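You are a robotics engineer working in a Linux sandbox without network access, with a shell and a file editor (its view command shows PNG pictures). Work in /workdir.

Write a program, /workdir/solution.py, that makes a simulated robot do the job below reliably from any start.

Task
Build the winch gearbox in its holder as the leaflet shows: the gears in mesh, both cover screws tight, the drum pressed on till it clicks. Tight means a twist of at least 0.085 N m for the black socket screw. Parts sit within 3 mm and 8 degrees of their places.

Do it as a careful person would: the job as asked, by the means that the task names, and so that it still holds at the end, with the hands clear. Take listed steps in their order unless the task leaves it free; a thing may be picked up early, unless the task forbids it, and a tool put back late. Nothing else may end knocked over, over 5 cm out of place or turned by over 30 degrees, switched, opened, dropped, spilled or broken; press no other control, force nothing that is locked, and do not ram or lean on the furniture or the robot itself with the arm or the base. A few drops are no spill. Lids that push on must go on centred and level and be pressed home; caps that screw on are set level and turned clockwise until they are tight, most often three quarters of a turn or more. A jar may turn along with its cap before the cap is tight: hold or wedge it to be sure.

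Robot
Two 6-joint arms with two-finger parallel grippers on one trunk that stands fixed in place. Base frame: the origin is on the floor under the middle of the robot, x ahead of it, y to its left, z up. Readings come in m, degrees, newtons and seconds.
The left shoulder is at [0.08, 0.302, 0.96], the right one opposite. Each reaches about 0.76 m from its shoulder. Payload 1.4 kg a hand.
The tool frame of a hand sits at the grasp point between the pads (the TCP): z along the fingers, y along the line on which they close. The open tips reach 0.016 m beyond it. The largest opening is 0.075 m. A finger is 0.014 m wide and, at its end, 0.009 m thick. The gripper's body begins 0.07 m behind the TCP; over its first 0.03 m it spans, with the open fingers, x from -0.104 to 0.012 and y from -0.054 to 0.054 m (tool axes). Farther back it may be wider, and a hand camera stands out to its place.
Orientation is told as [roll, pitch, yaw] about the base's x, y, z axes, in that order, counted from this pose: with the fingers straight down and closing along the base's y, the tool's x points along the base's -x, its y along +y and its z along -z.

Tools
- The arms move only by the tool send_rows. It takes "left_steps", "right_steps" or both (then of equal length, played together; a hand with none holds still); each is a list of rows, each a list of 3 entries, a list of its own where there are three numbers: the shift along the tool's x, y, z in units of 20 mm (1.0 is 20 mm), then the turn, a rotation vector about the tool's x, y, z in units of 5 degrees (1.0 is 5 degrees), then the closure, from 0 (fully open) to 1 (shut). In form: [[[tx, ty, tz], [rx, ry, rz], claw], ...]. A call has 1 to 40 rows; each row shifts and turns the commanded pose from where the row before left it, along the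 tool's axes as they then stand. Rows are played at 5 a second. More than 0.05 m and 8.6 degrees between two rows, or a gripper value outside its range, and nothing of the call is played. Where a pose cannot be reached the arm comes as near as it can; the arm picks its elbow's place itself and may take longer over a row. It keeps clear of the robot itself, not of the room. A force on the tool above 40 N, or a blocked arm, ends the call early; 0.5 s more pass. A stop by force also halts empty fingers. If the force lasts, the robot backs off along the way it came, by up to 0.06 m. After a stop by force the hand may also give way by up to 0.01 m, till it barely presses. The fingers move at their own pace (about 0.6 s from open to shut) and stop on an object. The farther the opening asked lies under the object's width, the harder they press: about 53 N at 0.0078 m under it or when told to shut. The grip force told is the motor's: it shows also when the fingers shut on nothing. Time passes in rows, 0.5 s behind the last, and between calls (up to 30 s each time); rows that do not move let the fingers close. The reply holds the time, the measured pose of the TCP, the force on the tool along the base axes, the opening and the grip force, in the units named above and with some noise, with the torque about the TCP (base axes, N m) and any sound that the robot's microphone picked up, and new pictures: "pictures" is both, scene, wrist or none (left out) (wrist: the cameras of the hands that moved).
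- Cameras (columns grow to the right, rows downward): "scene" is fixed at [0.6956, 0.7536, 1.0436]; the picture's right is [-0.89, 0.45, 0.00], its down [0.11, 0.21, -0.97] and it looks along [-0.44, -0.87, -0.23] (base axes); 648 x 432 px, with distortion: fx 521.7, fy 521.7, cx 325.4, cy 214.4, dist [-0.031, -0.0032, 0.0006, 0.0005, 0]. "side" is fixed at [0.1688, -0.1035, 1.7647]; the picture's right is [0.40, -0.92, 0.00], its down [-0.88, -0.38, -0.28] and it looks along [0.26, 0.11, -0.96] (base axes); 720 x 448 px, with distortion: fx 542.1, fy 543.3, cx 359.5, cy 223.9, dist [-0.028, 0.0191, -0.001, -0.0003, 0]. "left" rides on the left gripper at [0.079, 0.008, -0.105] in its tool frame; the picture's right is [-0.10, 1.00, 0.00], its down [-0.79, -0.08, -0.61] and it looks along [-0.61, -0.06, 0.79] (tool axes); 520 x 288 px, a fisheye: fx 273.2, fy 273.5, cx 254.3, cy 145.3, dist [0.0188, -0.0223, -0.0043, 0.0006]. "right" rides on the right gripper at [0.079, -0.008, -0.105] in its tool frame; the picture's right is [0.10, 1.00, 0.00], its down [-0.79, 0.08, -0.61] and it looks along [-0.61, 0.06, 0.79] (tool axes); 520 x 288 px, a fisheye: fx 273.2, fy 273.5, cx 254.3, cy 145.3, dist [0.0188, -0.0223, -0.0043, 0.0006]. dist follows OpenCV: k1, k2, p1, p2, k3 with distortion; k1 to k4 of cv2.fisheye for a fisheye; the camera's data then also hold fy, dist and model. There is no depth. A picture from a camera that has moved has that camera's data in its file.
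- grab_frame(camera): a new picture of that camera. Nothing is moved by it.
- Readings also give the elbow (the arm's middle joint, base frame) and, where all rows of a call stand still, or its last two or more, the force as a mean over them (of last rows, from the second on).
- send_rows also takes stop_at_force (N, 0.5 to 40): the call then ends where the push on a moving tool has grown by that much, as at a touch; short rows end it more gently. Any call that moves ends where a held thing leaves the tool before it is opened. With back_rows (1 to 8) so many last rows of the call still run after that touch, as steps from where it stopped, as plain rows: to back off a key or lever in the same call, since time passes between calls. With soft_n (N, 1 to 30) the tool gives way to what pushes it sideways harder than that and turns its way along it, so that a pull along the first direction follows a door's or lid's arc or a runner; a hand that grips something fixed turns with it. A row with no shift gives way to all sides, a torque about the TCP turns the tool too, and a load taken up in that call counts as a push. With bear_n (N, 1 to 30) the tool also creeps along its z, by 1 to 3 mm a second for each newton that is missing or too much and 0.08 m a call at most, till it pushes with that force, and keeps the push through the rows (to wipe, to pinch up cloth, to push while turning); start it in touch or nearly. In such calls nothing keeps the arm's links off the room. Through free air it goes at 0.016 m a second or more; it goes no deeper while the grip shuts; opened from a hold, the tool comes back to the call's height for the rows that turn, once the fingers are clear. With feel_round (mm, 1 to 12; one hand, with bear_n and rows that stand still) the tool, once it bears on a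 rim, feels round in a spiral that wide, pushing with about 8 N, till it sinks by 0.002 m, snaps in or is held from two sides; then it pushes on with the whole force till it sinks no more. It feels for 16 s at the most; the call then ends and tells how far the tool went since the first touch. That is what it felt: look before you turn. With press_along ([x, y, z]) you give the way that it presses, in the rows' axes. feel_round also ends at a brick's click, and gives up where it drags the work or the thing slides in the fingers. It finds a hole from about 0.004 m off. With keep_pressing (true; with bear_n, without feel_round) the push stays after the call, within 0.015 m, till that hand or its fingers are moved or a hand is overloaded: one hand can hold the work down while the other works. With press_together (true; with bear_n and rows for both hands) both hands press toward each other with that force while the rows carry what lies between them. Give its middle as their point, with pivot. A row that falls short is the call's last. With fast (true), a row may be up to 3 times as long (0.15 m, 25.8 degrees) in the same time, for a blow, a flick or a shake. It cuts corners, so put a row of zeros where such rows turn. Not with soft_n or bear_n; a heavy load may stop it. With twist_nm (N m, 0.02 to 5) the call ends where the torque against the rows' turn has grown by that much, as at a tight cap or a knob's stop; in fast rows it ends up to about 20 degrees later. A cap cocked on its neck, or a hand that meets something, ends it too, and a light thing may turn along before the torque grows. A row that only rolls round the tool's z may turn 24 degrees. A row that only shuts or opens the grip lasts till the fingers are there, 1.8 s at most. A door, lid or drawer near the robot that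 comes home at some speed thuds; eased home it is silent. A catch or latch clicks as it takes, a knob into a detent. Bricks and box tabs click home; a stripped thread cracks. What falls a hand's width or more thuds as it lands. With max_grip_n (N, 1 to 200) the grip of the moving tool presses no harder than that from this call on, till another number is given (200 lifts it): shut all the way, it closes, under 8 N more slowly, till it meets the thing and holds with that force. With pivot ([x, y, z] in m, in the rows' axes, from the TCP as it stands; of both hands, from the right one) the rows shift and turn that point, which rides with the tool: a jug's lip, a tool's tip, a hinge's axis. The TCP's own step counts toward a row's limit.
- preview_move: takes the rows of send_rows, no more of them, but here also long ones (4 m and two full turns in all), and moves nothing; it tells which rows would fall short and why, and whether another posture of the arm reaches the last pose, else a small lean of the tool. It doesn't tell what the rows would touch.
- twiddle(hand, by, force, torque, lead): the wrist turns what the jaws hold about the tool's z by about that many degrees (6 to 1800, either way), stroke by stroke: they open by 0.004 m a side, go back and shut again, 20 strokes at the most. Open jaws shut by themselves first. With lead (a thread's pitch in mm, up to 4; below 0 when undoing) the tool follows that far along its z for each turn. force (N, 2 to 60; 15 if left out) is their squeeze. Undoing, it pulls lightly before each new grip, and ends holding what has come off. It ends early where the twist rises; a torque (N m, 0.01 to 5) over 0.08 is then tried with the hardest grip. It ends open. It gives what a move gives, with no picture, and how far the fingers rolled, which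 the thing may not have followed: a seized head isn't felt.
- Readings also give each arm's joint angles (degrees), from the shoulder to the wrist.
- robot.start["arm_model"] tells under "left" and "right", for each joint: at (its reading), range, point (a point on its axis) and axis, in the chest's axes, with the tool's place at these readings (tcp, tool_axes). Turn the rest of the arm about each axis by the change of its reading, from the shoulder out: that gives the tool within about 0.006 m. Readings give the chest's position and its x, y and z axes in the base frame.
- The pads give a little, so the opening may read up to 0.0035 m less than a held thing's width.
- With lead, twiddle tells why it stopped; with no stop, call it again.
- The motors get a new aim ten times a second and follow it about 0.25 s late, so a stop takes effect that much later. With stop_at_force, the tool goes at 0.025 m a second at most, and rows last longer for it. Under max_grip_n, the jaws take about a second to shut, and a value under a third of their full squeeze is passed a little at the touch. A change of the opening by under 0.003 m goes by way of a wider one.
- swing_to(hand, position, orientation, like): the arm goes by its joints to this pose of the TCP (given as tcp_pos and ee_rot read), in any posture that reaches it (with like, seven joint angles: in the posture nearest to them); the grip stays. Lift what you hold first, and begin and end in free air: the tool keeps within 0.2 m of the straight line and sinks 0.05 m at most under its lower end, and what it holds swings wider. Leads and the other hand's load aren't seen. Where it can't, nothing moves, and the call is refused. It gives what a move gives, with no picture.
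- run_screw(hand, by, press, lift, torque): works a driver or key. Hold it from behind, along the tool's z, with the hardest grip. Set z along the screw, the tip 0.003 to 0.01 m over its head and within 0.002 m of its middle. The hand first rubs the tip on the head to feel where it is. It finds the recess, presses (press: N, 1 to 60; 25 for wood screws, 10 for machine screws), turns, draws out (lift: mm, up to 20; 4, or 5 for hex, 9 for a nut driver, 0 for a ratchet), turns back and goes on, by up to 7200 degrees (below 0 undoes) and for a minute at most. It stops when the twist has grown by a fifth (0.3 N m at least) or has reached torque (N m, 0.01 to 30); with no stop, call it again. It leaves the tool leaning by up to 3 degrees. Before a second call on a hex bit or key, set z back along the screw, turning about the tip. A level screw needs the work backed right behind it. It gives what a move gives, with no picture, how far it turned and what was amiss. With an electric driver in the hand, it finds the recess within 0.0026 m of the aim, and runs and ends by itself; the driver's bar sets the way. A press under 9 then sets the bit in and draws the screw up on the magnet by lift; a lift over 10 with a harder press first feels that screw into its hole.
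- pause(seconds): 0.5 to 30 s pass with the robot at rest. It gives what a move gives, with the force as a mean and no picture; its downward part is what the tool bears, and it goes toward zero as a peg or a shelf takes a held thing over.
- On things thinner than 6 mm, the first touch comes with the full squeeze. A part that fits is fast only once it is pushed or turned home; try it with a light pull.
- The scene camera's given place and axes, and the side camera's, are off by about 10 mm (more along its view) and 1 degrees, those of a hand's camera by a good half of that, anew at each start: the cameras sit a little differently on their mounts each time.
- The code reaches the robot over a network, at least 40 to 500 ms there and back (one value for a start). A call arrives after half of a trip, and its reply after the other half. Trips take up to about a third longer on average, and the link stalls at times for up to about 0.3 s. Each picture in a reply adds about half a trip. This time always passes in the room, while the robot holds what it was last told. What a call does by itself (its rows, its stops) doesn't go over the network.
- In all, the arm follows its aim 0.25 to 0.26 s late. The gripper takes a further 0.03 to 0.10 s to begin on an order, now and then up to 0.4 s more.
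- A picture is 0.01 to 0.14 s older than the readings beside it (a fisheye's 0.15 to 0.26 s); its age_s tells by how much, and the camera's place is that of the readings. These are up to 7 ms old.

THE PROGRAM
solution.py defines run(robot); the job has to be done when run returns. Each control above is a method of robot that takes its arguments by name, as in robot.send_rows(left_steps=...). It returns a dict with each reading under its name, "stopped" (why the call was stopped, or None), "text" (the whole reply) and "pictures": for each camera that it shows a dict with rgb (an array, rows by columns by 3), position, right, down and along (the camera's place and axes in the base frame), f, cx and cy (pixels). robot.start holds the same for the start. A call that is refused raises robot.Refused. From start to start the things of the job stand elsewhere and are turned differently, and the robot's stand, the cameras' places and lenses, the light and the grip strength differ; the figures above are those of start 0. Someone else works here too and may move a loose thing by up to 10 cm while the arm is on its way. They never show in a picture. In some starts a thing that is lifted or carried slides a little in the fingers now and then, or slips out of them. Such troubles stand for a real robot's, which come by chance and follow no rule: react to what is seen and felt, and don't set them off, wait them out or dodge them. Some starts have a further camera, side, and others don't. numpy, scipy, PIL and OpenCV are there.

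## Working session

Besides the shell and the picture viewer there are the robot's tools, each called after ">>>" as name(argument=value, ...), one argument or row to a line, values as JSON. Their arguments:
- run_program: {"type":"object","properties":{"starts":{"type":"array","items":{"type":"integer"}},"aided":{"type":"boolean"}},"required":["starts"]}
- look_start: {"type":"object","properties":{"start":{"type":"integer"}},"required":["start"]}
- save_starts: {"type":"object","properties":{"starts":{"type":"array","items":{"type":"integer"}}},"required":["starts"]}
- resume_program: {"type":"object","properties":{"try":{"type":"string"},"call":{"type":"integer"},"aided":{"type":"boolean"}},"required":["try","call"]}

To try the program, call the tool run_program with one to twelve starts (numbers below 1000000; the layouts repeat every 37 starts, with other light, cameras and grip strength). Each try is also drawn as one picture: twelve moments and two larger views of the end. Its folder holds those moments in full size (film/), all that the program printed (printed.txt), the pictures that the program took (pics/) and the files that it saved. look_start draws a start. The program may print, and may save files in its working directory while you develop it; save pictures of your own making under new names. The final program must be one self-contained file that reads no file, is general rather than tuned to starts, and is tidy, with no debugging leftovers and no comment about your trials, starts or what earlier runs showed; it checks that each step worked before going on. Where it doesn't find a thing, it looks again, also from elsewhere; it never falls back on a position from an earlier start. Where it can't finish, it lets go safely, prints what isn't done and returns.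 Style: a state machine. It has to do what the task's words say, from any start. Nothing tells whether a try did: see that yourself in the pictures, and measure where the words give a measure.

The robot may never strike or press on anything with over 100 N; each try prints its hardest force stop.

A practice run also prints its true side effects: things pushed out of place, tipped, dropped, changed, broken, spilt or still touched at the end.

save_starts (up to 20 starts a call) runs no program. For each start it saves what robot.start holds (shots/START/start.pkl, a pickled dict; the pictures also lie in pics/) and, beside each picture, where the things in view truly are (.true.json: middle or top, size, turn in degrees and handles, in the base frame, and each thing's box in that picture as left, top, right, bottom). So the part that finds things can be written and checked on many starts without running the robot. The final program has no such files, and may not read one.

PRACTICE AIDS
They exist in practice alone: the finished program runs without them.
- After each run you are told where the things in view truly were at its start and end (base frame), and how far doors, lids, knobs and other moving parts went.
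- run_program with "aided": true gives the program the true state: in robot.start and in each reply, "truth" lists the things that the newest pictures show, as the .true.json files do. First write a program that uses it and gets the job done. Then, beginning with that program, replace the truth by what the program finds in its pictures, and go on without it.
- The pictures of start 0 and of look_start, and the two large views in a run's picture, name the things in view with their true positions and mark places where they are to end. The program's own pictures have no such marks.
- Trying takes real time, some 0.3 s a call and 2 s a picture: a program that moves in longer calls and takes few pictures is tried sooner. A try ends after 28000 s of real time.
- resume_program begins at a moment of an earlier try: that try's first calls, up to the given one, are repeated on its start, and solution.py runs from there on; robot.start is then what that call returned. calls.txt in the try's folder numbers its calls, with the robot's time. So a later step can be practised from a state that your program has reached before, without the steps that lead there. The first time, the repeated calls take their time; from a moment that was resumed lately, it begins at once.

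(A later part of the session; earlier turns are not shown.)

```bash
cd /workdir; cat src/g_plan.py
```

```text
# --------------------------------------------------------------------------
# How to take a part, where to put it, and the way there
# --------------------------------------------------------------------------

# A step of the leaflet: the part, its place along the case, and the heights over the table
# at which its foot enters and at which it is seated.
Step = collections.namedtuple('Step', 'kind place entry seat')
LEAFLET = [Step(kind, place, entry * MM, seat * MM) for kind, place, entry, seat in (
    ('bush', IN, 16, 8), ('bush', OUT, 16, 8), ('bush', MID, 16, 8),
    ('short shaft', IN, 21.5, 7.5), ('short shaft', MID, 21.5, 7.5), ('long shaft', OUT, 21.5, 7.5),
    ('spacer', OUT, 65.5, 21.5), ('orange gear', MID, 50.5, 21.5), ('pinion', IN, 50.5, 21.5),
    ('blue gear', OUT, 65.5, 30.5), ('cover', 0, 65.5, 42),
    ('screw', SCREW_HOLES[0], 48, 42), ('screw', SCREW_HOLES[1], 48, 42), ('drum', OUT, 65.5, 52))]

# How far over a part's foot the fingertips end, its width there, and the most that the
# fingers may lean when it is fitted.
Grip = collections.namedtuple('Grip', 'height width lean')
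GRIPS = {kind: Grip(height * MM, width * MM, lean) for kind, height, width, lean in (
    ('bush', 8.4, 17, 25), ('short shaft', 31, 6, 50), ('long shaft', 46, 6, 50), ('spacer', 2, 11, 20),
    ('orange gear', 10.5, 18, 15), ('pinion', 10.5, 11, 15), ('blue gear', 2, 48, 15),
    ('cover', 1, 54, 15), ('screw', 10.7, 10, 25), ('drum', 8, 30, 15))}
# The same for parts on their side or head, with the fingertips a little under that point of the axis.
LYING_GRIPS = {kind: Grip(height * MM, width * MM, lean) for kind, height, width, lean in (
    ('bush', 6.7, 17, 0), ('short shaft', 35, 6, 50), ('long shaft', 50, 6, 50), ('spacer', 1.5, 11, 0),
    ('pinion', 1.5, 18, 0), ('screw', 11.5, 10, 35), ('drum', 17, 30, 0))}
TILTS = (0, 5, -7, 10, 15, -14, 20, 25, 30, 40, 47, 50)
PORCH = 0.255                       # from this x on, the hand can turn clear of the trunk
TRUNK_SHADE = 0.165                 # short of this x, the trunk is in a hand camera's view
LET_GO = 7 * MM                     # how much wider than a part the fingers open to leave it


def lying(thing):
    return thing.lean > 45 and thing.kind in LYING_GRIPS


def grip_of(thing):
    return (LYING_GRIPS if lying(thing) else GRIPS)[thing.kind]


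def grasp_of(thing, yaw, tilt, roll=0.0):
    """The tool's pose for gripping a thing, with the heading counted from the thing's own."""
    grip, slope = grip_of(thing), np.sin(np.radians(abs(roll)))
    point = thing.pose @ at((0, 0), grip.height)
    if lying(thing):
        point[2] = max(point[2] - 4.5 * MM, thing.underside + 0.3 * MM)
    else:
        point[2] = max(point[2], TABLE + 1.2 * MM + (grip.width / 2 + 14 * MM) * slope)
    return tips_at(point, attitude(thing.pose.yaw + yaw, tilt, roll))


def between_pads(thing, tool):
    """The pose in the tool frame that a part takes once the pads have squeezed it."""
    held, height = tool.inv() @ thing.pose, grip_of(thing).height
    R = held.R
    for k in (2, 1) if thing.kind == 'cover' else (2,):
        R = turn(cross(R[:, k], unit(R[:, k] * [1, 0, 1]))) @ R
    return Pose((held @ at((0, 0), height)) * [1, 0, 1] - R[:, 2] * height, R)


def swivel(arm, pose):
    """The tool's heading, counted from the direction in which the arm reaches out."""
    out = pose.p - arm_base(arm.hand)
    return wrap(pose.yaw - np.degrees(np.arctan2(out[1], out[0])))


def clear_view(arm, relief, pose, points):
    """The share of the points to which the camera has a clear line with the tool at this pose."""
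    eye = pose @ arm.mount.p
    return relief.seen(eye, points) * (eye[0] > TRUNK_SHADE)


def rate(arm, relief, pose, widths, rise, sight):
    """How good a pose is by reach, room and the view of the points sight; -inf if impossible."""
    if abs(swivel(arm, pose)) > 125 or posture(arm.hand, pose)[2] < -0.025:
        return -np.inf
    if any(norm(pose.p - other.p) < 0.015 and angle_between(pose.R, other.R) < 20 for other in arm.barred):
        return -np.inf
    spare = arm.spare(pose, rise)
    room = relief.room(pose, *widths) if spare > 3 * MM else 0
    if not room:
        return -np.inf
    view = clear_view(arm, relief, pose.shifted(UP * rise / 2), sight)
    across = max(0, -SIDE[arm.hand] * pose.p[1])
    return (min(spare / 0.03, 1) + min(np.log(room), 1.8) + 2 * view - (swivel(arm, pose) / 110) ** 2 / 2
            - 5 * across)


class Plan:
    """Which arm takes a thing and how, and the pose in which the thing is to be left."""

    def __init__(self, arm, thing, angles, opening):
        self.arm, self.thing, self.angles, self.opening = arm, thing, angles, opening
        self.width = grip_of(thing).width
        self.merit = self.goal = self.step = None
        self.blind = False          # whether the hand won't see the thing well as it takes it

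    def grasp(self):
        return grasp_of(self.thing, *self.angles)

    def held(self):
        return between_pads(self.thing, self.grasp())


def best(plans):
    return max((plan for plan in plans if plan and plan.merit > -np.inf), key=lambda plan: plan.merit, default=None)


def rim_of(thing):
    """Points around a thing where it is gripped."""
    grip = grip_of(thing)
    return ring(grip.width / 2, 0, 8)[0] + thing.pose @ at((0, 0), max(grip.height, 3 * MM))


def plan_grasp(arm, thing, relief, tilt, roll=0, askew=False):
    """The best way for this arm to take the thing with this lean of the fingers, or None."""
    width, sight = grip_of(thing).width, rim_of(thing)
    if thing.kind == 'cover':
        ways = [(side + skew, abs(skew)) for side in (-90, 90) for skew in (range(-25, 26, 5) if askew else (0,))]
    elif 8 < thing.lean < 172:
        ways = [(end + skew, abs(skew)) for end in (0, 180) for skew in (range(-45, 46, 15) if askew else (0,))]
    else:
        ways = [(yaw, 0) for yaw in range(-180, 180, 6 if askew else 12)]
    for spread in (14 * MM, 8 * MM, 4 * MM)[:2 if thing.upright else 3]:
        plans = []
        for yaw, skew in ways:
            across = (width + 14 * MM * np.sin(np.radians(skew))) / np.cos(np.radians(skew))
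            plan = Plan(arm, thing, (yaw, tilt, roll), min(across + spread, OPENING))
            grasp = plan.grasp()
            slant = np.degrees(np.arccos(np.clip(-grasp.R[:, 2] @ thing.pose.R[:, 2], -1, 1)))
            plan.merit = (rate(arm, relief, grasp, (width, plan.opening), 0.02, sight)
                          - 0.04 * (slant + skew + 2 * abs(roll)) + 50 * spread)
            plans.append(plan)
        plan = best(plans)
        if plan:
            plan.blind = not thing.upright or clear_view(arm, relief, plan.grasp().shifted(UP * 0.01), sight) < 0.7
            return plan
    return None


def plan_goal(plan, held, goals, rise, relief):
    """The merit and the pose of the best of these goals for a part that is held so."""
    arm, widths = plan.arm, (plan.width, plan.width + LET_GO)
    sight = ring(5 * MM, min(rise, 0.01), 8)[0] + goals[0].p
    goals = [goal for goal in goals if abs(swivel(arm, goal @ held.inv())) < 88] or goals
    return max(((rate(arm, relief, goal @ held.inv(), widths, rise, sight), goal) for goal in goals),
               key=lambda rated: rated[0])


def plan_fitting(arms, bench, thing, step):
    """The best way to take a thing straight to its seat, or None."""
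    around = bench.relief([thing])
    within = bench.relief([thing] + bench.at_place(step.place))
    seats = [bench.case @ Pose([0, step.place, step.seat], spin(yaw))
             for yaw in range(0, 360, 360 if thing.kind == 'cover' else 12)]
    plans = []
    for arm in arms:
        for tilt in (tilt for tilt in TILTS if abs(tilt - thing.lean) < grip_of(thing).lean + 1):
            plan = plan_grasp(arm, thing, around, tilt)
            if plan and abs((seats[0] @ plan.held().inv()).tilt) < grip_of(thing).lean + 1:
                merit, plan.goal = plan_goal(plan, plan.held(), seats, step.entry - step.seat + 0.015, within)
                plan.merit, plan.step = plan.merit + merit, step
                if plan.merit > -np.inf and any(p.arm is arm and p.merit > plan.merit for p in plans):
                    break
                plans.append(plan)
    return best(plans)


def free_spots(bench, thing, relief):
    """Some places on the mat with room for the thing and the fingers, the handiest first."""
    taken = (relief.layers[1][::2, ::2] > 0) | ~bench.mat
    free = cv2.distanceTransform(np.uint8(~taken), cv2.DIST_L2, 5)[::4, ::4] * CELL
    spots = CELLS[::4, ::4] + UP * TABLE
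    need = min(thing.shape.radius, CASE_HALF[0]) + 0.012
    out = np.min([norm(spots[..., :2] - arm_base(hand)[:2]) for hand in HANDS], 0)
    handy = 0.4 if thing.upright else 0.5
    cost = 3 * abs(out - handy) + norm(spots - thing.pose.p) - 6 * np.minimum(free, need + 0.035)
    kept = []
    for spot in spots[free > need][np.argsort(cost[free > need])]:
        if len(kept) < 14 and all(norm(spot - other) > 0.03 for other in kept):
            kept.append(spot)
    return kept


def leaving(plan, held):
    """The pose over the origin in which to let go of a part, so that it rests as upright as it can."""
    width = plan.width + LET_GO

    def rated(R):
        part = Thing(plan.thing.kind, Pose([0, 0, 0], R)).on_level(0)
        drop = max(0, (headroom(width) - (part.pose @ held.inv() @ gripper_skin(width))[:, 2]).max() + 0.2 * MM)
        rest = part.rested().lean
        return rest + abs(part.lean - rest) + 3 * drop / MM, part.pose.shifted(UP * drop)

    turns = [np.eye(3)] + [attitude(0, tilt) @ held.R for tilt in range(-28, 46, 2)]
    return min(map(rated, turns), key=lambda option: option[0])[1]


def places_aside(plan, held, bench, relief):
    """Poses on free places of the mat in which to leave a part that is held so.

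    One that stays on its side is turned with its foot away from the arm.
    """
    left, skin = leaving(plan, held), plan.thing.shape.skin()
    for spot in free_spots(bench, plan.thing, relief):
        goals = [Pose(spot + left.p, spin(yaw) @ left.R) for yaw in range(-180, 180, 15)]
        goals = [goal for goal in goals if relief.lift(goal @ skin) < 0.5 * MM
                 and (goal.R[2, 2] > 0.7 or goal.R[:2, 2] @ (spot - arm_base(plan.arm.hand))[:2] < 0.02)]
        if goals:
            merit, goal = plan_goal(plan, held, goals, 0.02, relief)
            if merit > -np.inf:
                yield goal


def plans_aside(arms, bench, thing):
    """Ways to set a thing down on a free place of the mat."""
    relief = bench.relief([thing])
    plans = (list(filter(None, (plan_grasp(arm, thing, relief, tilt) for arm in arms for tilt in TILTS + (-21,))))
             or list(filter(None, (plan_grasp(arm, thing, relief, tilt, roll, True) for arm in arms
                                   for tilt in (-20, -10, 20, 30, 40, 45, 50) for roll in (-10, -5, 0, 5, 10)))))
    for plan in sorted(plans, key=lambda plan: -plan.merit)[:3]:
        for plan.goal in places_aside(plan, plan.held(), bench, relief):
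            yield plan


def plan_staging(arms, bench, thing, step):
    """A way to set a thing down where it can be taken up for its step; failing that, to shift a fallen one."""
    for plan in itertools.islice(plans_aside(arms, bench, thing), 8):
        there = Thing(thing.kind, plan.goal).rested()
        if plan_fitting(arms, bench.with_moved(thing, there), there, step):
            return plan
    return None if thing.upright else next(plans_aside(arms, bench, thing), None)


def plan_step(arms, bench, step):
    """The next thing to do for a step of the leaflet, or None."""
    things = bench.of_kind(step.kind)
    for rider in bench.loose if step.kind == 'cover' else ():
        if rider.underside > things[0].underside + MM and covers(things[0].pose, CASE_HALF, rider.middle):
            return next(plans_aside(arms, bench, rider), None)
    reversible = [thing for thing in things if thing.kind in REVERSIBLE and not thing.upright]
    for planner in (plan_fitting, plan_staging):
        for choice in (things, reversible):
            plan = best(planner(arms, bench, thing, step) for thing in choice)
            if plan:
                return plan
            for thing in reversible:
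                thing.reverse()
    return None


def plan_views(arms, bench, thing):
    """An arm, and two poses from which it has the thing in clear view from different sides."""
    relief, middle, options = bench.relief([thing]), thing.middle, []
    for arm in arms:
        views, ahead = [], -swivel(arm, Pose(middle))
        for yaw, tilt in itertools.product(range(-100, 101, 20), (0, -15, 20)):
            R = attitude(ahead + yaw, tilt)
            line_of_sight = R @ arm.mount.R @ unit(np.array([0, -0.22, 1]))
            for away in (0.18, 0.21, 0.25):
                point = middle - line_of_sight * away - R @ arm.mount.p
                pose = within_reach(arm, Pose(np.maximum(point, (PORCH, -1, 0)), R))
                x, y, z = (pose @ arm.mount).inv() @ middle
                framed = abs(x) < 0.6 * z and -0.42 * z < y < (0.25 if abs(x) < 0.12 * z else -0.08) * z
                if framed and arm.spare(pose) > 0 and relief.lift(pose @ gripper_skin(OPENING)) < -0.012:
                    views.append((3 * clear_view(arm, relief, pose, rim_of(thing)) - 8 * z - (yaw / 110) ** 2 / 2
                                  - 0.01 * abs(tilt) - 5 * max(0, -SIDE[arm.hand] * pose.p[1]), yaw, pose))
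                    break
        options += [(a[0] + b[0] + min(abs(a[1] - b[1]), 80) / 50, arm, [a[2], b[2]])
                    for a, b in itertools.combinations(views, 2)]
    if not options:
        raise Trouble(f'there is no view of the {thing.kind}')
    return max(options, key=lambda option: option[0])[1:]


def within_reach(arm, pose):
    """The pose, drawn toward the middle of the arm's range as far as it needs to be reached."""
    base = arm_base(arm.hand)
    middle = at(base + 0.33 * unit(unit(at(pose.p - base, 0)) + [0.5, 0, 0]), min(pose.p[2] + 0.02, TABLE + 0.14))
    for _ in range(12):
        lack = 4 * MM - arm.spare(pose)
        if lack < 0:
            break
        pose = pose.shifted(unit(middle - pose.p) * min(lack + 2 * MM, 0.03))
    return pose


def between(arm, start, goal):
    """Poses on the line from start to goal, between which the wrist turns the way that it can."""
    turns = swivel(arm, start), swivel(arm, goal)
    leans = np.array([[start.tilt, start.roll], [goal.tilt, goal.roll]])
    count = 2 + int(max(norm(goal.p - start.p) / 0.035, norm(leans[1] - leans[0]) / 6,
                        (abs(turns[1] - turns[0]) + abs(wrap(goal.yaw - turns[1] - start.yaw + turns[0]))) / 9))
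    for share in np.linspace(0, 1, count):
        point = start.p + (goal.p - start.p) * share
        yaw = turns[0] + (turns[1] - turns[0]) * share - swivel(arm, Pose(point))
        yield Pose(point, attitude(yaw, *(leans[0] + (leans[1] - leans[0]) * share)))


def way_over(arm, start, goal, relief, skin):
    """Poses on a level way from over start to over goal, on which the skin clears everything.

    Close to the trunk the hand does not turn: it goes straight out from there, and straight in.
    """
    porches = [pose.shifted([max(0, PORCH - pose.p[0]) * (pose.p[2] < TRUNK[:, 2].max()), 0, 0]) for pose in (start, goal)]
    course = [start, *between(arm, *porches), goal]
    level = TABLE
    for _ in range(3):
        poses = [within_reach(arm, Pose(at(pose.p, max(pose.p[2], level)), pose.R)) for pose in course]
        lacks = [relief.lift(pose @ skin) + 0.012 for pose in poses]
        if max(lacks) < MM:
            break
        level = max(max(level, pose.p[2]) + lack for pose, lack in zip(poses, lacks) if lack > 0)
    return poses


def way_up(arm, pose, level):
    """Poses from this one up to a level, as straight as the arm's reach allows."""
    poses = [pose]
    for height in np.arange(pose.p[2] + 0.015, level, 0.015):
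        poses.append(within_reach(arm, Pose(at(poses[-1].p, height), pose.R)))
    return poses


def head_grasp(screw, yaw):
    """The tool's pose for turning a screw in the cover by its head."""
    return Pose(at(screw.pose.p, TABLE + POST_TOP + Cover.height + 2.5 * MM + HEEL[2]), attitude(yaw, 0))


def plan_turning(arms, bench, screw):
    """The arm, and the headings from and to which its upright fingers can turn a screw clockwise."""
    relief, width = bench.relief([screw]), GRIPS['screw'].width
    point = head_grasp(screw, 0).p
    yaws, options = np.arange(-130, 131, 10), []
    for arm in arms:
        ahead = -swivel(arm, Pose(point))
        merits = np.array([rate(arm, relief, head_grasp(screw, ahead + yaw), (width, width + 9 * MM), 0.02,
                                point[None]) for yaw in yaws])
        options += [(merits[k:k + count].mean() + 0.5 * count, arm, ahead + yaws[k + count - 1], ahead + yaws[k])
                    for count in range(4, 14) for k in range(len(yaws) - count + 1)]
    merit, *plan = max(options, key=lambda option: option[0])
    if merit == -np.inf:
        raise Trouble('there is no room to turn the screw')
    return plan


class Hunt:
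    """Where a hole may lie around its measured place, given where a part did not go in."""
    SPOTS = np.stack(np.meshgrid(*[np.arange(-20, 21) * 0.25 * MM] * 2, [0], indexing='ij'), -1)[:, :, 0]
    CAPTURE = 0.9 * MM

    def __init__(self, yaw):
        """The pads centre a part from the sides, so there is more doubt along the heading yaw."""
        local = self.SPOTS @ spin(yaw) / MM
        self.odds = np.exp(-norm(local / (1.2, 0.7, 1)) ** 2 / 2) + 0.08 * np.exp(-norm(local / (2.8, 1.4, 1)) ** 2 / 2)

    def missed(self, offset):
        self.odds *= 1 - 0.85 * np.exp(-(norm(self.SPOTS - at(offset, 0)) / self.CAPTURE) ** 4)

    def best(self):
        chance = cv2.GaussianBlur(self.odds, (0, 0), 2.4)
        return self.SPOTS[np.unravel_index(chance.argmax(), chance.shape)]
```

```bash
cd /workdir; cat src/d_shapes.py src/e_relief.py
```

```text
# --------------------------------------------------------------------------
# The shapes of the parts, and fitting them to pictures
# --------------------------------------------------------------------------

CORNERS = np.array([[-1, -1], [-1, 1], [1, 1], [1, -1]])


def ring(radius, z, count=24, centre=(0.0, 0.0)):
    """Points and tangents on a level circle."""
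    a = np.arange(count) * 2 * np.pi / count
    return (at(centre, z) + radius * np.c_[np.cos(a), np.sin(a), 0 * a], np.c_[-np.sin(a), np.cos(a), 0 * a])


def line(a, b, count=8):
    """Points and tangents on a straight edge, without its ends."""
    a, b = np.array(a, float), np.array(b, float)
    return a + (b - a) * np.linspace(0.1, 0.9, count)[:, None], np.tile(unit(b - a), (count, 1))


def box(half, low, high, centre=(0.0, 0.0)):
    """The corners of an upright box."""
    return np.array([at(centre + corner * half, z) for corner in CORNERS for z in (low, high)])


def joined(edges):
    return np.concatenate([e[0] for e in edges]), np.concatenate([e[1] for e in edges])


class Round:
    """A part that is round about its upright axis, given in millimetres from its foot.

    steps are its cylinders (radius, bottom, top); teeth reach beyond those named in toothed.
    """

    def __init__(self, steps, bore=0.0, toothed=()):
        self.steps = np.array(steps, float) * MM
        self.bore = bore * MM
        self.outer = self.steps.copy()
        self.outer[list(toothed), 0] += 1.5 * MM
        self.height = self.steps[-1, 2]
        self.radius = self.outer[:, 0].max()

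    def outline(self, eye):
        """The edges seen from eye, all in the part's own frame."""
        edges = [ring(self.bore, self.height)] if self.bore else []
        for r, low, high in self.steps:
            edges += [ring(r, z, 24 if r < 0.012 else 48) for z in (low, high)]
            for side in (-1, 1):
                a = np.arctan2(eye[1], eye[0]) + side * np.arccos(r / max(r, norm(eye[:2])))
                flank = r * np.array([np.cos(a), np.sin(a)])
                edges.append(line(at(flank, low), at(flank, high), 1 + int((high - low) / (1.2 * MM))))
        points, tangents = joined(edges)
        d = eye - points + 1e-9
        seen = np.ones(len(points), bool)
        for r, low, high in self.steps:
            t0, t1 = np.sort([(z - points[:, 2]) / d[:, 2] for z in (low + 0.05 * MM, high - 0.05 * MM)], 0)
            t0 = np.maximum(t0, 0)
            t = np.clip(-(points * d)[:, :2].sum(1) / (norm(d[:, :2]) ** 2 + 1e-12), t0, t1)
            seen &= (t1 <= t0) | (norm((points + t[:, None] * d)[:, :2]) > r - 0.05 * MM)
        return points[seen], tangents[seen]

    def solids(self):
        """Points on each of its cylinders."""
        return [np.r_[ring(r, low)[0], ring(r, high)[0]] for r, low, high in self.outer]

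    def skin(self):
        return np.concatenate(self.solids() + [np.zeros((1, 3))])


# The case, in a frame on the table under its middle; its length runs along y.
CASE_HALF = np.array([27, 66]) * MM
FLOOR, POST_TOP = 16 * MM, 42 * MM
POST_HALF, POST_SPAN = 14 * MM, np.array([51, 65]) * MM
IN, MID, OUT = 38 * MM, 8 * MM, -22 * MM
SCREW_HOLES = (58 * MM, -58 * MM)
CASE_SOLIDS = [box(CASE_HALF, 4 * MM, FLOOR)] + [
    box((POST_HALF, np.ptp(POST_SPAN) / 2), FLOOR, POST_TOP, (0, s * POST_SPAN.mean())) for s in (-1, 1)]
HOLDER = [box(np.array(half) * MM, 0, top * MM, np.array(centre) * side * MM) for side in (-1, 1)
          for half, top, centre in (((3, 72), 12, (29, 0)), ((32, 3), 12, (0, 69)), ((32, 7), 6, (0, 78)))]
HOLDER_HALF = np.array([37, 87]) * MM

# The block with the shafts and the key, and the cover's rest, in frames of the same kind.
BLOCK_HALF, BLOCK_TOP, HOLE_FLOOR = np.array([26, 104]) * MM, 24 * MM, 8 * MM
BLOCK_HOLES, KEY_HOLE = np.array([85, 51, 17, -17, -51]) * MM, -85 * MM
BLOCK = box(BLOCK_HALF, 0, BLOCK_TOP)
KEY_STEM = box((5 * MM, 5 * MM), 0, 80 * MM, (0, KEY_HOLE))
KEY_HANDLE = box((34 * MM, 8 * MM), 78 * MM, 94 * MM, (0, KEY_HOLE))
REST_TOP = 10 * MM
REST_BARS = [box((32 * MM, 5 * MM), 0, REST_TOP, (0, y)) for y in (-43 * MM, 43 * MM)]

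# The robot's own trunk, in the base frame.
TRUNK = box((0.073, 0.46), TABLE, 0.868, (0.073, 0))


class Cover:
    """The clear plate, in a frame under its middle with the case's axes."""
    height = 6 * MM
    radius = norm(CASE_HALF)

    def outline(self, eye):
        edges = [ring(3.3 * MM, self.height, 12, (0, y)) for y in (IN, MID, OUT) + SCREW_HOLES]
        for a, b in zip(CORNERS * CASE_HALF, np.roll(CORNERS, 1, 0) * CASE_HALF):
            facing = (eye[:2] - a) @ (a + b) > 0
            edges.append(line(at(a, self.height * (not facing)), at(b, self.height * (not facing)),
                              int(norm(a - b) / (2.5 * MM))))
        return joined(edges)

    def solids(self):
        return [box(CASE_HALF, 0, self.height)]

    def skin(self):
        return np.array([at(CASE_HALF * (x, y), 0) for x in np.linspace(-1, 1, 5) for y in np.linspace(-1, 1, 11)])


SHAPES = {
    'bush': Round([(5.7, 0, 8), (8.4, 8, 13.5)], bore=3.1),
    'short shaft': Round([(3, 0, 43)]),
    'long shaft': Round([(3, 0, 58)]),
    'spacer': Round([(5.5, 0, 9)], bore=3.2),
    'orange gear': Round([(22.5, 0, 9), (7.5, 9, 18)], bore=3.1, toothed=(0, 1)),
    'pinion': Round([(7.5, 0, 9), (5.4, 9, 18)], bore=3.0, toothed=(0,)),
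    'blue gear': Round([(22.5, 0, 9)], bore=3.1, toothed=(0,)),
    'cover': Cover(),
    'screw': Round([(2.8, 0, 10), (4.8, 10, 16)]),
    'drum': Round([(15, 0, 2), (8.5, 2, 20), (15, 20, 22)]),
}
SHAFTS = ('short shaft', 'long shaft')
REVERSIBLE = SHAFTS + ('spacer',)

# The angles from upright at which each part can come to rest on a level face.
LEANS = {kind: (0,) for kind in SHAPES} | {
    'bush': (0, 71, 180), 'short shaft': (90,), 'long shaft': (90,), 'spacer': (0, 90),
    'pinion': (0, 90, 180), 'screw': (0, 75, 180), 'drum': (0, 90)}


def case_outline(eye):
    w = CASE_HALF[0]
    edges = [ring(6 * MM, FLOOR, centre=(0, y)) for y in (IN, MID, OUT)]
    edges += [ring(2.75 * MM, POST_TOP, 16, (0, y)) for y in SCREW_HOLES]
    for s in (-1, 1):
        edges.append(line([s * w, -0.05, FLOOR], [s * w, 0.05, FLOOR], 30))
        for y in POST_SPAN * s:
            edges.append(line([-POST_HALF, y, POST_TOP], [POST_HALF, y, POST_TOP], 12))
        for x in (-POST_HALF, POST_HALF):
            edges.append(line([x, s * POST_SPAN[0], POST_TOP], [x, s * POST_SPAN[1], POST_TOP]))
    return joined(edges)


def block_outline(eye):
    corners = [at(corner * BLOCK_HALF, BLOCK_TOP) for corner in CORNERS]
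    edges = [line(a, b, int(norm(a - b) / (4 * MM))) for a, b in zip(corners, np.roll(corners, 1, 0))]
    return joined(edges + [ring(3.3 * MM, BLOCK_TOP, 12, (0, y)) for y in BLOCK_HOLES])


def above(shape, level):
    """The outline of a shape without what lies under a level of its own frame."""
    def outline(eye):
        points, tangents = shape.outline(eye)
        return points[points[:, 2] >= level], tangents[points[:, 2] >= level]
    return outline


def freedom(turns=(0, 0, 0), shifts=(0, 0, 0), axes=np.eye(3)):
    """Covariance of a pose that may be off by these degrees and millimetres along the axes."""
    B = np.kron(np.eye(2), axes)
    return B @ np.diag(np.square(np.r_[np.radians(turns), np.array(shifts) * MM] + 1e-6)) @ B.T


def align(shot, outline, pose, covariance, search=0):
    """The pose that lays an outline on the picture's edges, and the share of it found there.

    With search, the best of the shifts up to that many sigmas is taken as the start.
    """
    def edges_at(pose):
        points, tangents = outline(pose.inv() @ shot.pose.p)
        points = pose @ points
        uv, normals = shot.across(points, tangents @ pose.R.T)
        seen = shot.shows(uv)
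        points, uv, normals = points[seen], uv[seen], normals[seen]
        slope = np.array([((shot.project(points + d * 1e-5) - uv) * normals).sum(1) for d in np.eye(3)]).T / 1e-5
        return uv, normals, np.c_[cross(points - pose.p, slope), slope]

    prior, stiffness = pose, np.linalg.inv(covariance)
    uv, normals, J = edges_at(pose)
    if len(uv) < 12:
        return pose, 0.0
    if search:
        pose = pose.shifted(best_shift(shot, pose, outline, covariance[3:, 3:] * search ** 2))
    for reach in (3, 2, 1.5, 1.5):
        uv, normals, J = edges_at(pose)
        if len(uv) < 12:
            return pose, 0.0
        offset, contrast = shot.edges(uv, normals, reach)
        weight = 4 * np.clip(contrast / 12, 0, 1) ** 2 / (1 + (offset * 3 / reach) ** 2) ** 2
        H = (J.T * weight) @ J + stiffness
        pose = pose.nudged(np.linalg.solve(H, J.T @ (weight * offset) - stiffness @ pose.minus(prior)))
    return pose, float(np.mean((abs(offset) < 0.7) * np.clip(contrast / 10, 0, 1)))


def best_shift(shot, pose, outline, spread):
    """The shift within the ellipsoid spread at which the outline meets the most contrast."""
    points, tangents = outline(pose.inv() @ shot.pose.p)
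    points = pose @ points
    normals = shot.across(points, tangents @ pose.R.T)[1]
    sizes, axes = np.linalg.eigh(spread)
    pixel = norm(pose.p - shot.pose.p) / shot.focal[0]
    counts = np.minimum(np.ceil(np.sqrt(sizes[1:]) / pixel / 1.2), 14).astype(int)
    grid = np.stack(np.meshgrid(*(np.linspace(-1, 1, 2 * n + 1) for n in counts)), -1).reshape(-1, 2)
    grid = grid[norm(grid) <= 1]
    shifts = (grid * np.sqrt(sizes[1:])) @ axes[:, 1:].T
    uv = shot.project(points + shifts[:, None])
    contrast = norm(sample(shot.rgb, uv + normals) - sample(shot.rgb, uv - normals))
    merit = (np.sqrt(np.minimum(contrast, 60)) * shot.shows(uv)).mean(1)
    return shifts[np.argmax(merit * (1 - 0.1 * norm(grid) ** 2))]
# --------------------------------------------------------------------------
# Room for the gripper
# --------------------------------------------------------------------------

# What each finger touches with: boxes of (lower end, upper end, front, thickness), tool frame.
FINGER_BOXES = np.array([[15.8, 4.3, -6.5, 9.3], [4.3, -11.2, -33, 10.3], [-11.2, -13.4, -33, 16],
                         [-13.4, -33, -54, 18.3], [-33, -47, -83, 24], [-47, -70, -104, 27]]) * MM
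HEEL = np.array([7.5, 0, 15.8]) * MM        # the fingertips' corner toward the camera
TOE = np.array([-6.5, 0, 15.8]) * MM        # and the one away from it
BODY_BOXES = np.array([[[-104, -54, -100], [12, 54, -70]], [[-80, -36, -200], [-8, 36, -100]],
                       [[0, -14, -135], [80, 14, -112]], [[68, -24, -142], [95, 24, -100]],
                       [[95, -24, -142], [110, 24, -112]]]) * MM


def box_skin(low, high, step):
    """Points on the faces of a box."""
    counts = np.ceil((np.array(high) - low) / step).astype(int) + 1
    index = np.indices(counts).reshape(3, -1).T
    index = index[((index == 0) | (index == counts - 1)).any(1)]
    return low + index * (np.array(high) - low) / (counts - 1)


@functools.lru_cache(maxsize=None)
def gripper_skin(width):
    """Points on the gripper at this opening."""
    half = width / 2
    finger = [box_skin([front, half, top], [HEEL[0], half + thick, end], 4 * MM if end > -0.02 else 7 * MM)
              for end, top, front, thick in FINGER_BOXES]
    finger = np.concatenate(finger)
    return np.concatenate([finger, finger * [1, -1, 1]] + [box_skin(*b, 9 * MM) for b in BODY_BOXES])


@functools.lru_cache(maxsize=None)
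def headroom(width):
    """The room that each point of gripper_skin is to keep under it."""
    return np.interp(-gripper_skin(width)[:, 2], np.array([-5, -4, 30, 70]) * MM, np.array([0, 1.5, 3, 8]) * MM)


def tips_at(point, R):
    """The tool's pose with the fingertips' lowest corner level with point, and their pads over it."""
    tilt = Pose(point, R).tilt
    corner, ahead = (HEEL, 1) if tilt > -1 else (TOE, -1)
    return Pose(point + cross(UP, R[:, 1]) * ahead * np.interp(abs(tilt), (0, 20), (6.5, 4)) * MM - R @ corner, R)


class Relief:
    """The height of everything on the table, in cells of a millimetre."""
    CORNER, SIZE = np.array([0.0, -0.55]), (900, 1150)
    MARGINS = (1, 2, 3, 5, 8, 12)

    def __init__(self, ground, solids):
        """ground is a coarser map of heights in millimetres; solids are sets of points."""
        heights = cv2.resize(ground, self.SIZE[::-1], interpolation=cv2.INTER_NEAREST)
        layer = np.zeros_like(heights)
        for points in sorted(solids, key=lambda points: points[:, 2].max()):
            cells = np.rint((points[:, :2] - self.CORNER)[:, ::-1] / MM * 8).astype(np.int32)
            cv2.fillConvexPoly(layer, cv2.convexHull(cells), round((points[:, 2].max() - TABLE) / MM), shift=3)
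        self.layers = {m: cv2.dilate(np.maximum(heights, layer), disc(m)) for m in self.MARGINS}

    def under(self, points, margin):
        cells = np.rint((points[..., :2] - self.CORNER) / MM).astype(int)
        rows, columns = (np.clip(cells[..., k], 0, self.SIZE[k] - 1) for k in (0, 1))
        return TABLE + self.layers[margin][rows, columns] * MM

    def room(self, pose, *widths):
        """Millimetres that the gripper has to its sides at this pose, at each opening; 0 if none."""
        points = pose @ np.concatenate([gripper_skin(w) for w in widths])
        points[:, 2] -= np.concatenate([headroom(w) for w in widths])
        room = 0
        for margin in self.MARGINS:
            if (points[:, 2] < self.under(points, margin)).any():
                break
            room = margin
        return room

    def lift(self, points):
        """How far the points have to rise to pass over everything."""
        return (self.under(points, self.MARGINS[-1]) - points[..., 2]).max()

    def seen(self, eye, points):
        """The share of the points to which the eye has a clear line."""
        way = np.arange(6, 135, 3)[:, None, None] * MM
        lines = points + unit(eye - points) * way
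        return np.mean((lines[..., 2] > self.under(lines, 1) - MM).all(0))
```

View /workdir/v/a.png

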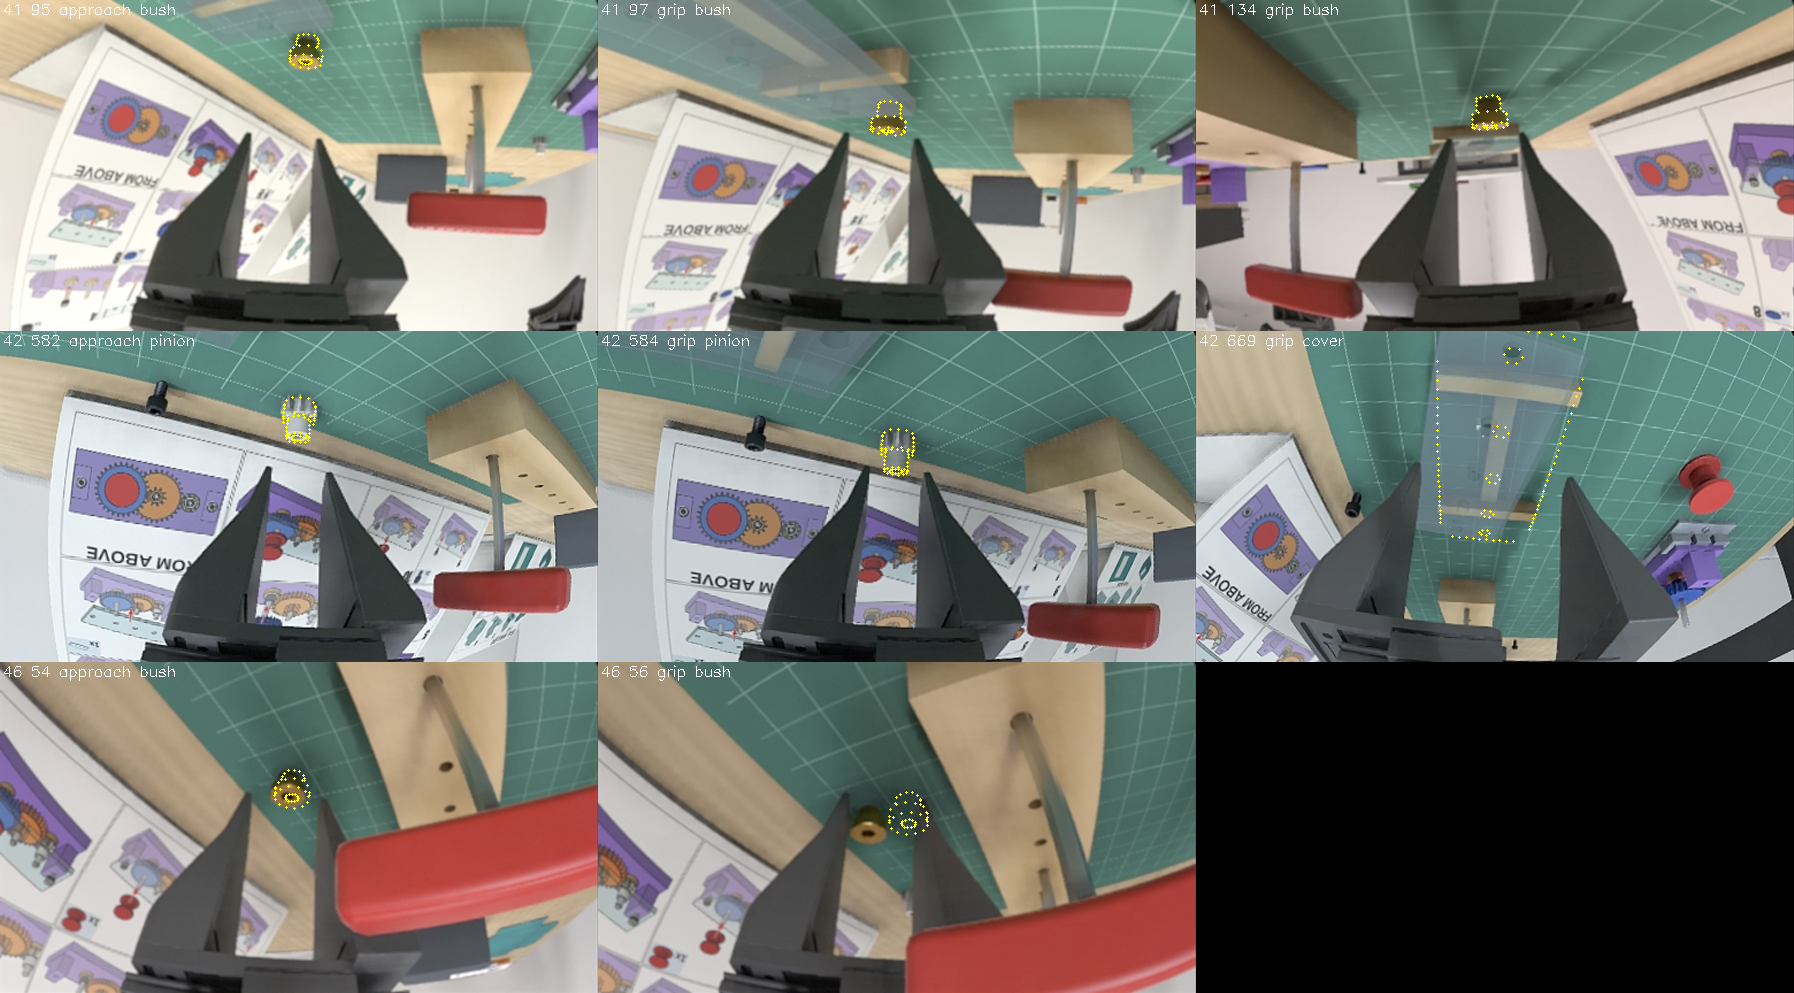

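```bash
cd /workdir; cat dev/shots.py dev/shadow.py dev/jobdev.py dev/harness.py; cat mk.sh lg.sh; W=200 ./lg.sh 033_start46 52 60
```

```text
import sys; sys.path.insert(0,'/workdir/dev')
from ds import *
ims=[]
for a in sys.argv[1:]:
    run,ns=a.split(':'); S=load(run)
    for n in map(int,ns.split(',')):
        s=[s for s in S if s.n==n][0]; P=[]
        if s.thing is not None:
            p=s.tool@s.held if s.held is not None else s.thing; P.append((p@SHAPES[s.kind].outline(p.inv()@s.pose.p)[0][::2],(255,255,0)))
        im=overlay(s,P,1.15); cv2.putText(im,f'{run[9:]} {n} {s.who[0]} {s.kind} {"" if s.located else "UNLOC"}',(2,14),0,.5,(255,255,255)); ims.append(im)
sv('/workdir/v/a.png',tile(ims,3))
import sys,os,pickle,numpy as np,glob,copy
run=sys.argv[1]; d=f'/workdir/runs/{run}'; LOG=[]
for name in sorted(glob.glob(d+'/log*.pkl')):
    f=open(name,'rb')
    while True:
        try: LOG.append(pickle.load(f))
        except EOFError: break
os.makedirs('/tmp/rp_'+run,exist_ok=True); os.chdir('/tmp/rp_'+run)
G={'__name__':'sol'}; exec(compile(open(d+'/solution.py').read(),'sol','exec'),G)
class R:
    class Refused(Exception): pass
    start=LOG[0][2]; i=0
    def __getattr__(s,n):
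        def f(**k):
            s.i+=1; assert LOG[s.i][0]==n,(s.i,n); return LOG[s.i][2]
        return f
r=R(); look=G['Arm'].look; P=lambda p: p and (p.p.copy(),p.R.copy()); EV=[]
def lk(self,picture=None):
    s=look(self,picture); J=G['JOB']
    if picture is None: EV.append(dict(e='look',n=r.i,hand=self.hand,who=sys._getframe(1).f_code.co_name,tool=P(s.tool),located=s.located,terms=self.correction.terms.copy()))
    return s
G['Arm'].look=lk; G['show']=lambda *a,**k:None
send=G['Arm'].send
def sd(self,rows,aim=None,**k):
    o=send(self,rows,aim,**k); J=G['JOB']; who=[sys._getframe(i).f_code.co_name for i in (1,2,3)]
    EV.append(dict(e='send',n=r.i,hand=self.hand,who=who,read=P(self.reading()),pose=P(self.pose),held=P(J.held),thing=J.thing and P(J.thing.pose),kind=J.thing and J.thing.kind,case=P(J.bench.case),step=J.plan and J.plan.step and tuple(J.plan.step),joints=self.value('joint angles'),aim=P(self.aim)))
    return o
G['Arm'].send=sd
G['run'](r); pickle.dump(EV,open(f'/workdir/v/ev_{run}.pkl','wb'))
# ---- logging wrappers ----
def _truth(kind, p):
    c = [t for t in REC.truth or [] if all(w in t['name'] for w in kind.split())]
    t = min(c, key=lambda t: norm(np.array(t['centre']) - p)) if c else None
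    return t and (t['centre'], t['tilt'], t['yaw'])
def _sounds(r): return ' | '.join(l for l in r['text'].split('\n') if not any(k in l for k in ('left_', 'right_', 'chest', 't: ', 'joints allow', 'stopped in')))
def _state(name):
    f = getattr(Job, name)
    def g(self):
        L('==', name, self.todo[0].kind if self.todo else '')
        try: nxt = f(self)
        except Trouble as e: L('!! TROUBLE', e); raise
        if name == 'choose' and self.plan and self.todo:
            p = self.plan; L('   plan', p.thing.kind, mm(p.thing.pose.p), p.arm.hand, p.angles, mm(p.opening), 'goal', mm(p.goal.p), round((p.goal @ p.held().inv()).yaw), 'step' if p.step else 'ASIDE', p.merit, 'BLIND' * bool(p.blind), 'tilt', round((p.goal @ p.held().inv()).tilt))
        if name in ('search', 'examine'):
            t = self.thing; L('   found', t.kind, mm(t.middle), round(t.pose.yaw), round(t.lean), _truth(t.kind, t.middle), nxt.__name__)
        if name == 'survey':
            b = self.bench; L('   case', mm(b.case.p), b.case.yaw, 'block', b.block and mm(b.block.p), *[f'{t.kind}{"~" * int(not t.upright)} {np.round(t.pose.p * 1e3).astype(int)}' for t in b.loose])
        return nxt
    g.__name__ = name; setattr(Job, name, g)
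STATES = 'orient survey search examine choose approach grip carry set_down thread seat feel inspect take_again tighten check_screw press recover put_aside finish'.split()
_measure = Job.measure
def _m(self, shot, outline, pose, cov, search=2.0):
    out, share = _measure(self, shot, outline, pose, cov, search); who = sys._getframe(1).f_code.co_name
    L('     ', who, mm(out.p), 'd', dm(out.minus(pose)), f'share {share:.2f}', '' if shot.located else 'UNLOCATED', _truth(self.thing.kind, out.p) or '' if who != 'see_case' else '')
    if who != 'see_case':
        big = np.ptp(outline(UP)[0], axis=0).max() > .06; zoomed(shot, [(outline, out)], who, 165 if big else 70)
    return out, share
Job.measure = _m
_send = Arm.send
def _s(self, rows, aim=None, **k):
    if REC.t > CAP[0]: L('## CAP'); raise ValueError('cap')
    r = _send(self, rows, aim, **k); who = [sys._getframe(i).f_code.co_name for i in (1, 2, 3)]
    p = (self.pose @ JOB.held).p if JOB.held else self.pose.p
    near = JOB.held and JOB.plan.step and JOB.bench.case.inv() @ p - [0, JOB.plan.step.place, 0]
    L('        ', who[2] if who[1] == 'sink' else '', who[1], who[0], len(rows), ('rel', mm(near)) if JOB.held and JOB.plan.step and norm(near[:2]) < .02 else mm(p), 'F', self.force.round(0), 'w', mm(self.width), 'STOP' * bool(r), ('T', self.value('wrist_torque')[2], round(self.pose.yaw)) if who[0] == 'roll' else '', _sounds(self.reply)[:300])
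    return r
Arm.send = _s
JOB = None; SKIP = (); _skips = [0]
def dev_main(robot):
    global JOB
    for n in STATES:
        if hasattr(Job, n): _state(n)
    JOB = Job(robot)
    if SKIP:
        f = Job.survey
        def survey(self):
            n = f(self); self.todo = [s for k, s in enumerate(LEAFLET) if k not in SKIP]; Job.survey = f; return n
        Job.survey = survey
    JOB.run()
def skip_failures(most=3):
    _recover = Job.recover
    def recover(self):
        nxt = _recover(self)
        if not self.held and self.troubles > most:
            L('## SKIP STEP'); self.arm.set_opening(.05); self.plan = None; self.troubles = self.plans = 0; self.todo.pop(0); _skips[0] += 1
            return self.choose if _skips[0] < 4 else self.finish
        return nxt
    Job.recover = recover
CAP = [1900]
_lk = Thing.likeness
def _lk1(self, shot):
    o = _lk(self, shot)
    if sys._getframe(1).f_code.co_name in ('inspect', 'see_thing'): L('      likeness', o[0])
    return o
Thing.likeness = _lk1


# ---- dev only ----
import pickle, sys, io, time, traceback
np.set_printoptions(precision=4, suppress=True, linewidth=200)
_G = globals()
class Rec:
    def __init__(s, robot):
        s.r = robot; s.log = [('start', {}, robot.start)]; s.Refused = robot.Refused; s.start = robot.start
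        s.base = 0; s.f = open('log.pkl', 'wb'); pickle.dump(s.log[0], s.f); s.n = 0; s.t = 0; s.truth = {}
    def __getattr__(s, n):
        def f(**k):
            try:
                o = getattr(s.r, n)(**k)
            finally:
                s.n += 1
            pickle.dump((n, k, o), s.f); s.f.flush()
            if s.f.tell() > 33e6: s.f = open(f'log{s.n:05d}.pkl', 'wb')
            s.t = o.get('t', s.t)
            if o.get('truth'): s.truth = o['truth']
            if o.get('stopped') and 'changed by' not in o['stopped']: L('   STOP', o['stopped'][:120])
            return o
        return f
_logf = open('log.txt', 'w'); REC = None
def L(*a):
    print(f'{REC.base+REC.n:4d} {REC.t:6.1f}', *[f'{v:.2f}' if isinstance(v, (float, np.floating)) else v for v in a], file=_logf, flush=True)
def mm(v): return np.round(np.asarray(v) * 1e3, 1)
def dm(v): return np.round(np.asarray(v) * ([57.3] * 3 + [1e3] * 3), 1)
class _P(pickle.Pickler):
    def persistent_id(s, o):
        if o is REC: return 'robot'
        if isinstance(o, type) and _G.get(o.__name__) is o: return 'c:' + o.__name__
        if callable(o) and _G.get(getattr(o, '__name__', '')) is o: return 'c:' + o.__name__
        for k, v in SHAPES.items():
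            if o is v: return 's:' + k
    def reducer_override(s, o):
        if not isinstance(o, type) and _G.get(type(o).__name__) is type(o) and not isinstance(o, BaseException):
            return object.__new__, (type(o),), o.__dict__
        return NotImplemented
class _U(pickle.Unpickler):
    def persistent_load(s, k):
        return REC if k == 'robot' else _G[k[2:]] if k[0] == 'c' else SHAPES[k[2:]]
def checkpoint(state, note=''):
    n = REC.base + REC.n
    with open(f'state_{n}.pkl', 'wb') as f: _P(f).dump(state)
    L('== checkpoint', note)
def restore(run, n):
    REC.base = n
    return _U(open(f'/workdir/runs/{run}/state_{n}.pkl', 'rb')).load()
_npic = [0]
def show(s, pts=(), name='', zoom=2, box=None):
    im = np.clip((s.rgb / 255) ** 0.75 * 255, 0, 255)
    x0, y0, x1, y1 = [int(v) for v in (box if box is not None else (0, 0, 520, 288))]
    im = cv2.warpAffine(im, np.array([[zoom, 0, -x0 * zoom], [0, zoom, -y0 * zoom]], float), (int((x1 - x0) * zoom), int((y1 - y0) * zoom)), flags=cv2.INTER_CUBIC)
    im = np.ascontiguousarray(np.clip(im, 0, 255).astype(np.uint8))
    for P, col in zip(pts, [(255, 255, 0), (255, 0, 255), (0, 255, 255)] * 9):
        for q in (s.project(P).reshape(-1, 2) - [x0, y0]) * zoom: cv2.circle(im, (int(round(q[0])), int(round(q[1]))), 1 if zoom > 2.5 else 0, col, -1)
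    cv2.putText(im, f'{REC.base+REC.n} {name}', (2, 12), 0, .45, (255, 255, 255))
    cv2.imwrite(f'my_{REC.base+REC.n:04d}_{_npic[0]}.png', im[..., ::-1]); _npic[0] += 1
def drawn(s, outline, pose): return pose @ outline(pose.inv() @ s.pose.p)[0]
def zoomed(s, items, name='', half=55):
    pts = [drawn(s, o, p) for o, p in items]; c = s.project(pts[0].mean(0))
    show(s, pts, name, 165 / half, (c[0] - half, c[1] - half, c[0] + half, c[1] + half))
def run(robot):
    global REC
    REC = Rec(robot)
    try:
        dev_main(REC)
    except Exception:
        L(traceback.format_exc()); print(traceback.format_exc()[-600:])
#!/bin/bash
# mk.sh exp.py : dev build
cd /workdir; cat src/*.py dev/harness.py $1 > solution.py; python3 -m py_compile solution.py && echo built
#!/bin/bash
# lg.sh RUN from to : compact log
awk -v a=$2 -v b=$3 '$1>=a && $1<=b' /workdir/runs/$1/log.txt | sed -E 's/ +/ /g; s/\[ /[/g; s/\(.rel., array\(//; s/\)\)//; s/\.([] ,])/\1/g' | cut -d' ' -f2,4- | cut -c1-${W:-170}
52 travel move 23 [237.3 429.5 949.8] F [-1 -1 -0] w 24.40 
53 travel move 25 [551.1 -24.7 779.1] F [3 2 -1] w 31.00 
54 see_thing [551.5 -20 740 ] d [0 0 0 0.4 0.7 0 ] share 0.52 ([0.561, -0.02, 0.747], 0, 154.0)
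54 likeness 0.81
54 == grip bush
55 descend move 3 [552.6 -22.7 773.3] F [-5 -3 3] w 31.00 
56 see_thing [553.4 -19.9 740 ] d [0 0 0 1.9 0.1 0 ] share 0.22 ([0.561, -0.02, 0.747], 0, 154.0)
56 likeness 0.00
56 !! TROUBLE the bush is not where it was
56 == recover bush
57 recover set_opening 2 [560.4 -28.7 759.5] F [-5 -3 1] w 31.00 
57 == search bush
58 travel move 17 [449.7 -118.9 875.7] F [4 2 -1] w 74.90 
58 !! TROUBLE the hand did not get to its place
58 == recover bush
59 recover set_opening 2 [450.2 -117.9 875.7] F [-3 -1 -2] w 31.20 
59 == search bush
60 travel move 5 [436.5 -126.7 878.7] F [1 1 -2] w 74.20 
```

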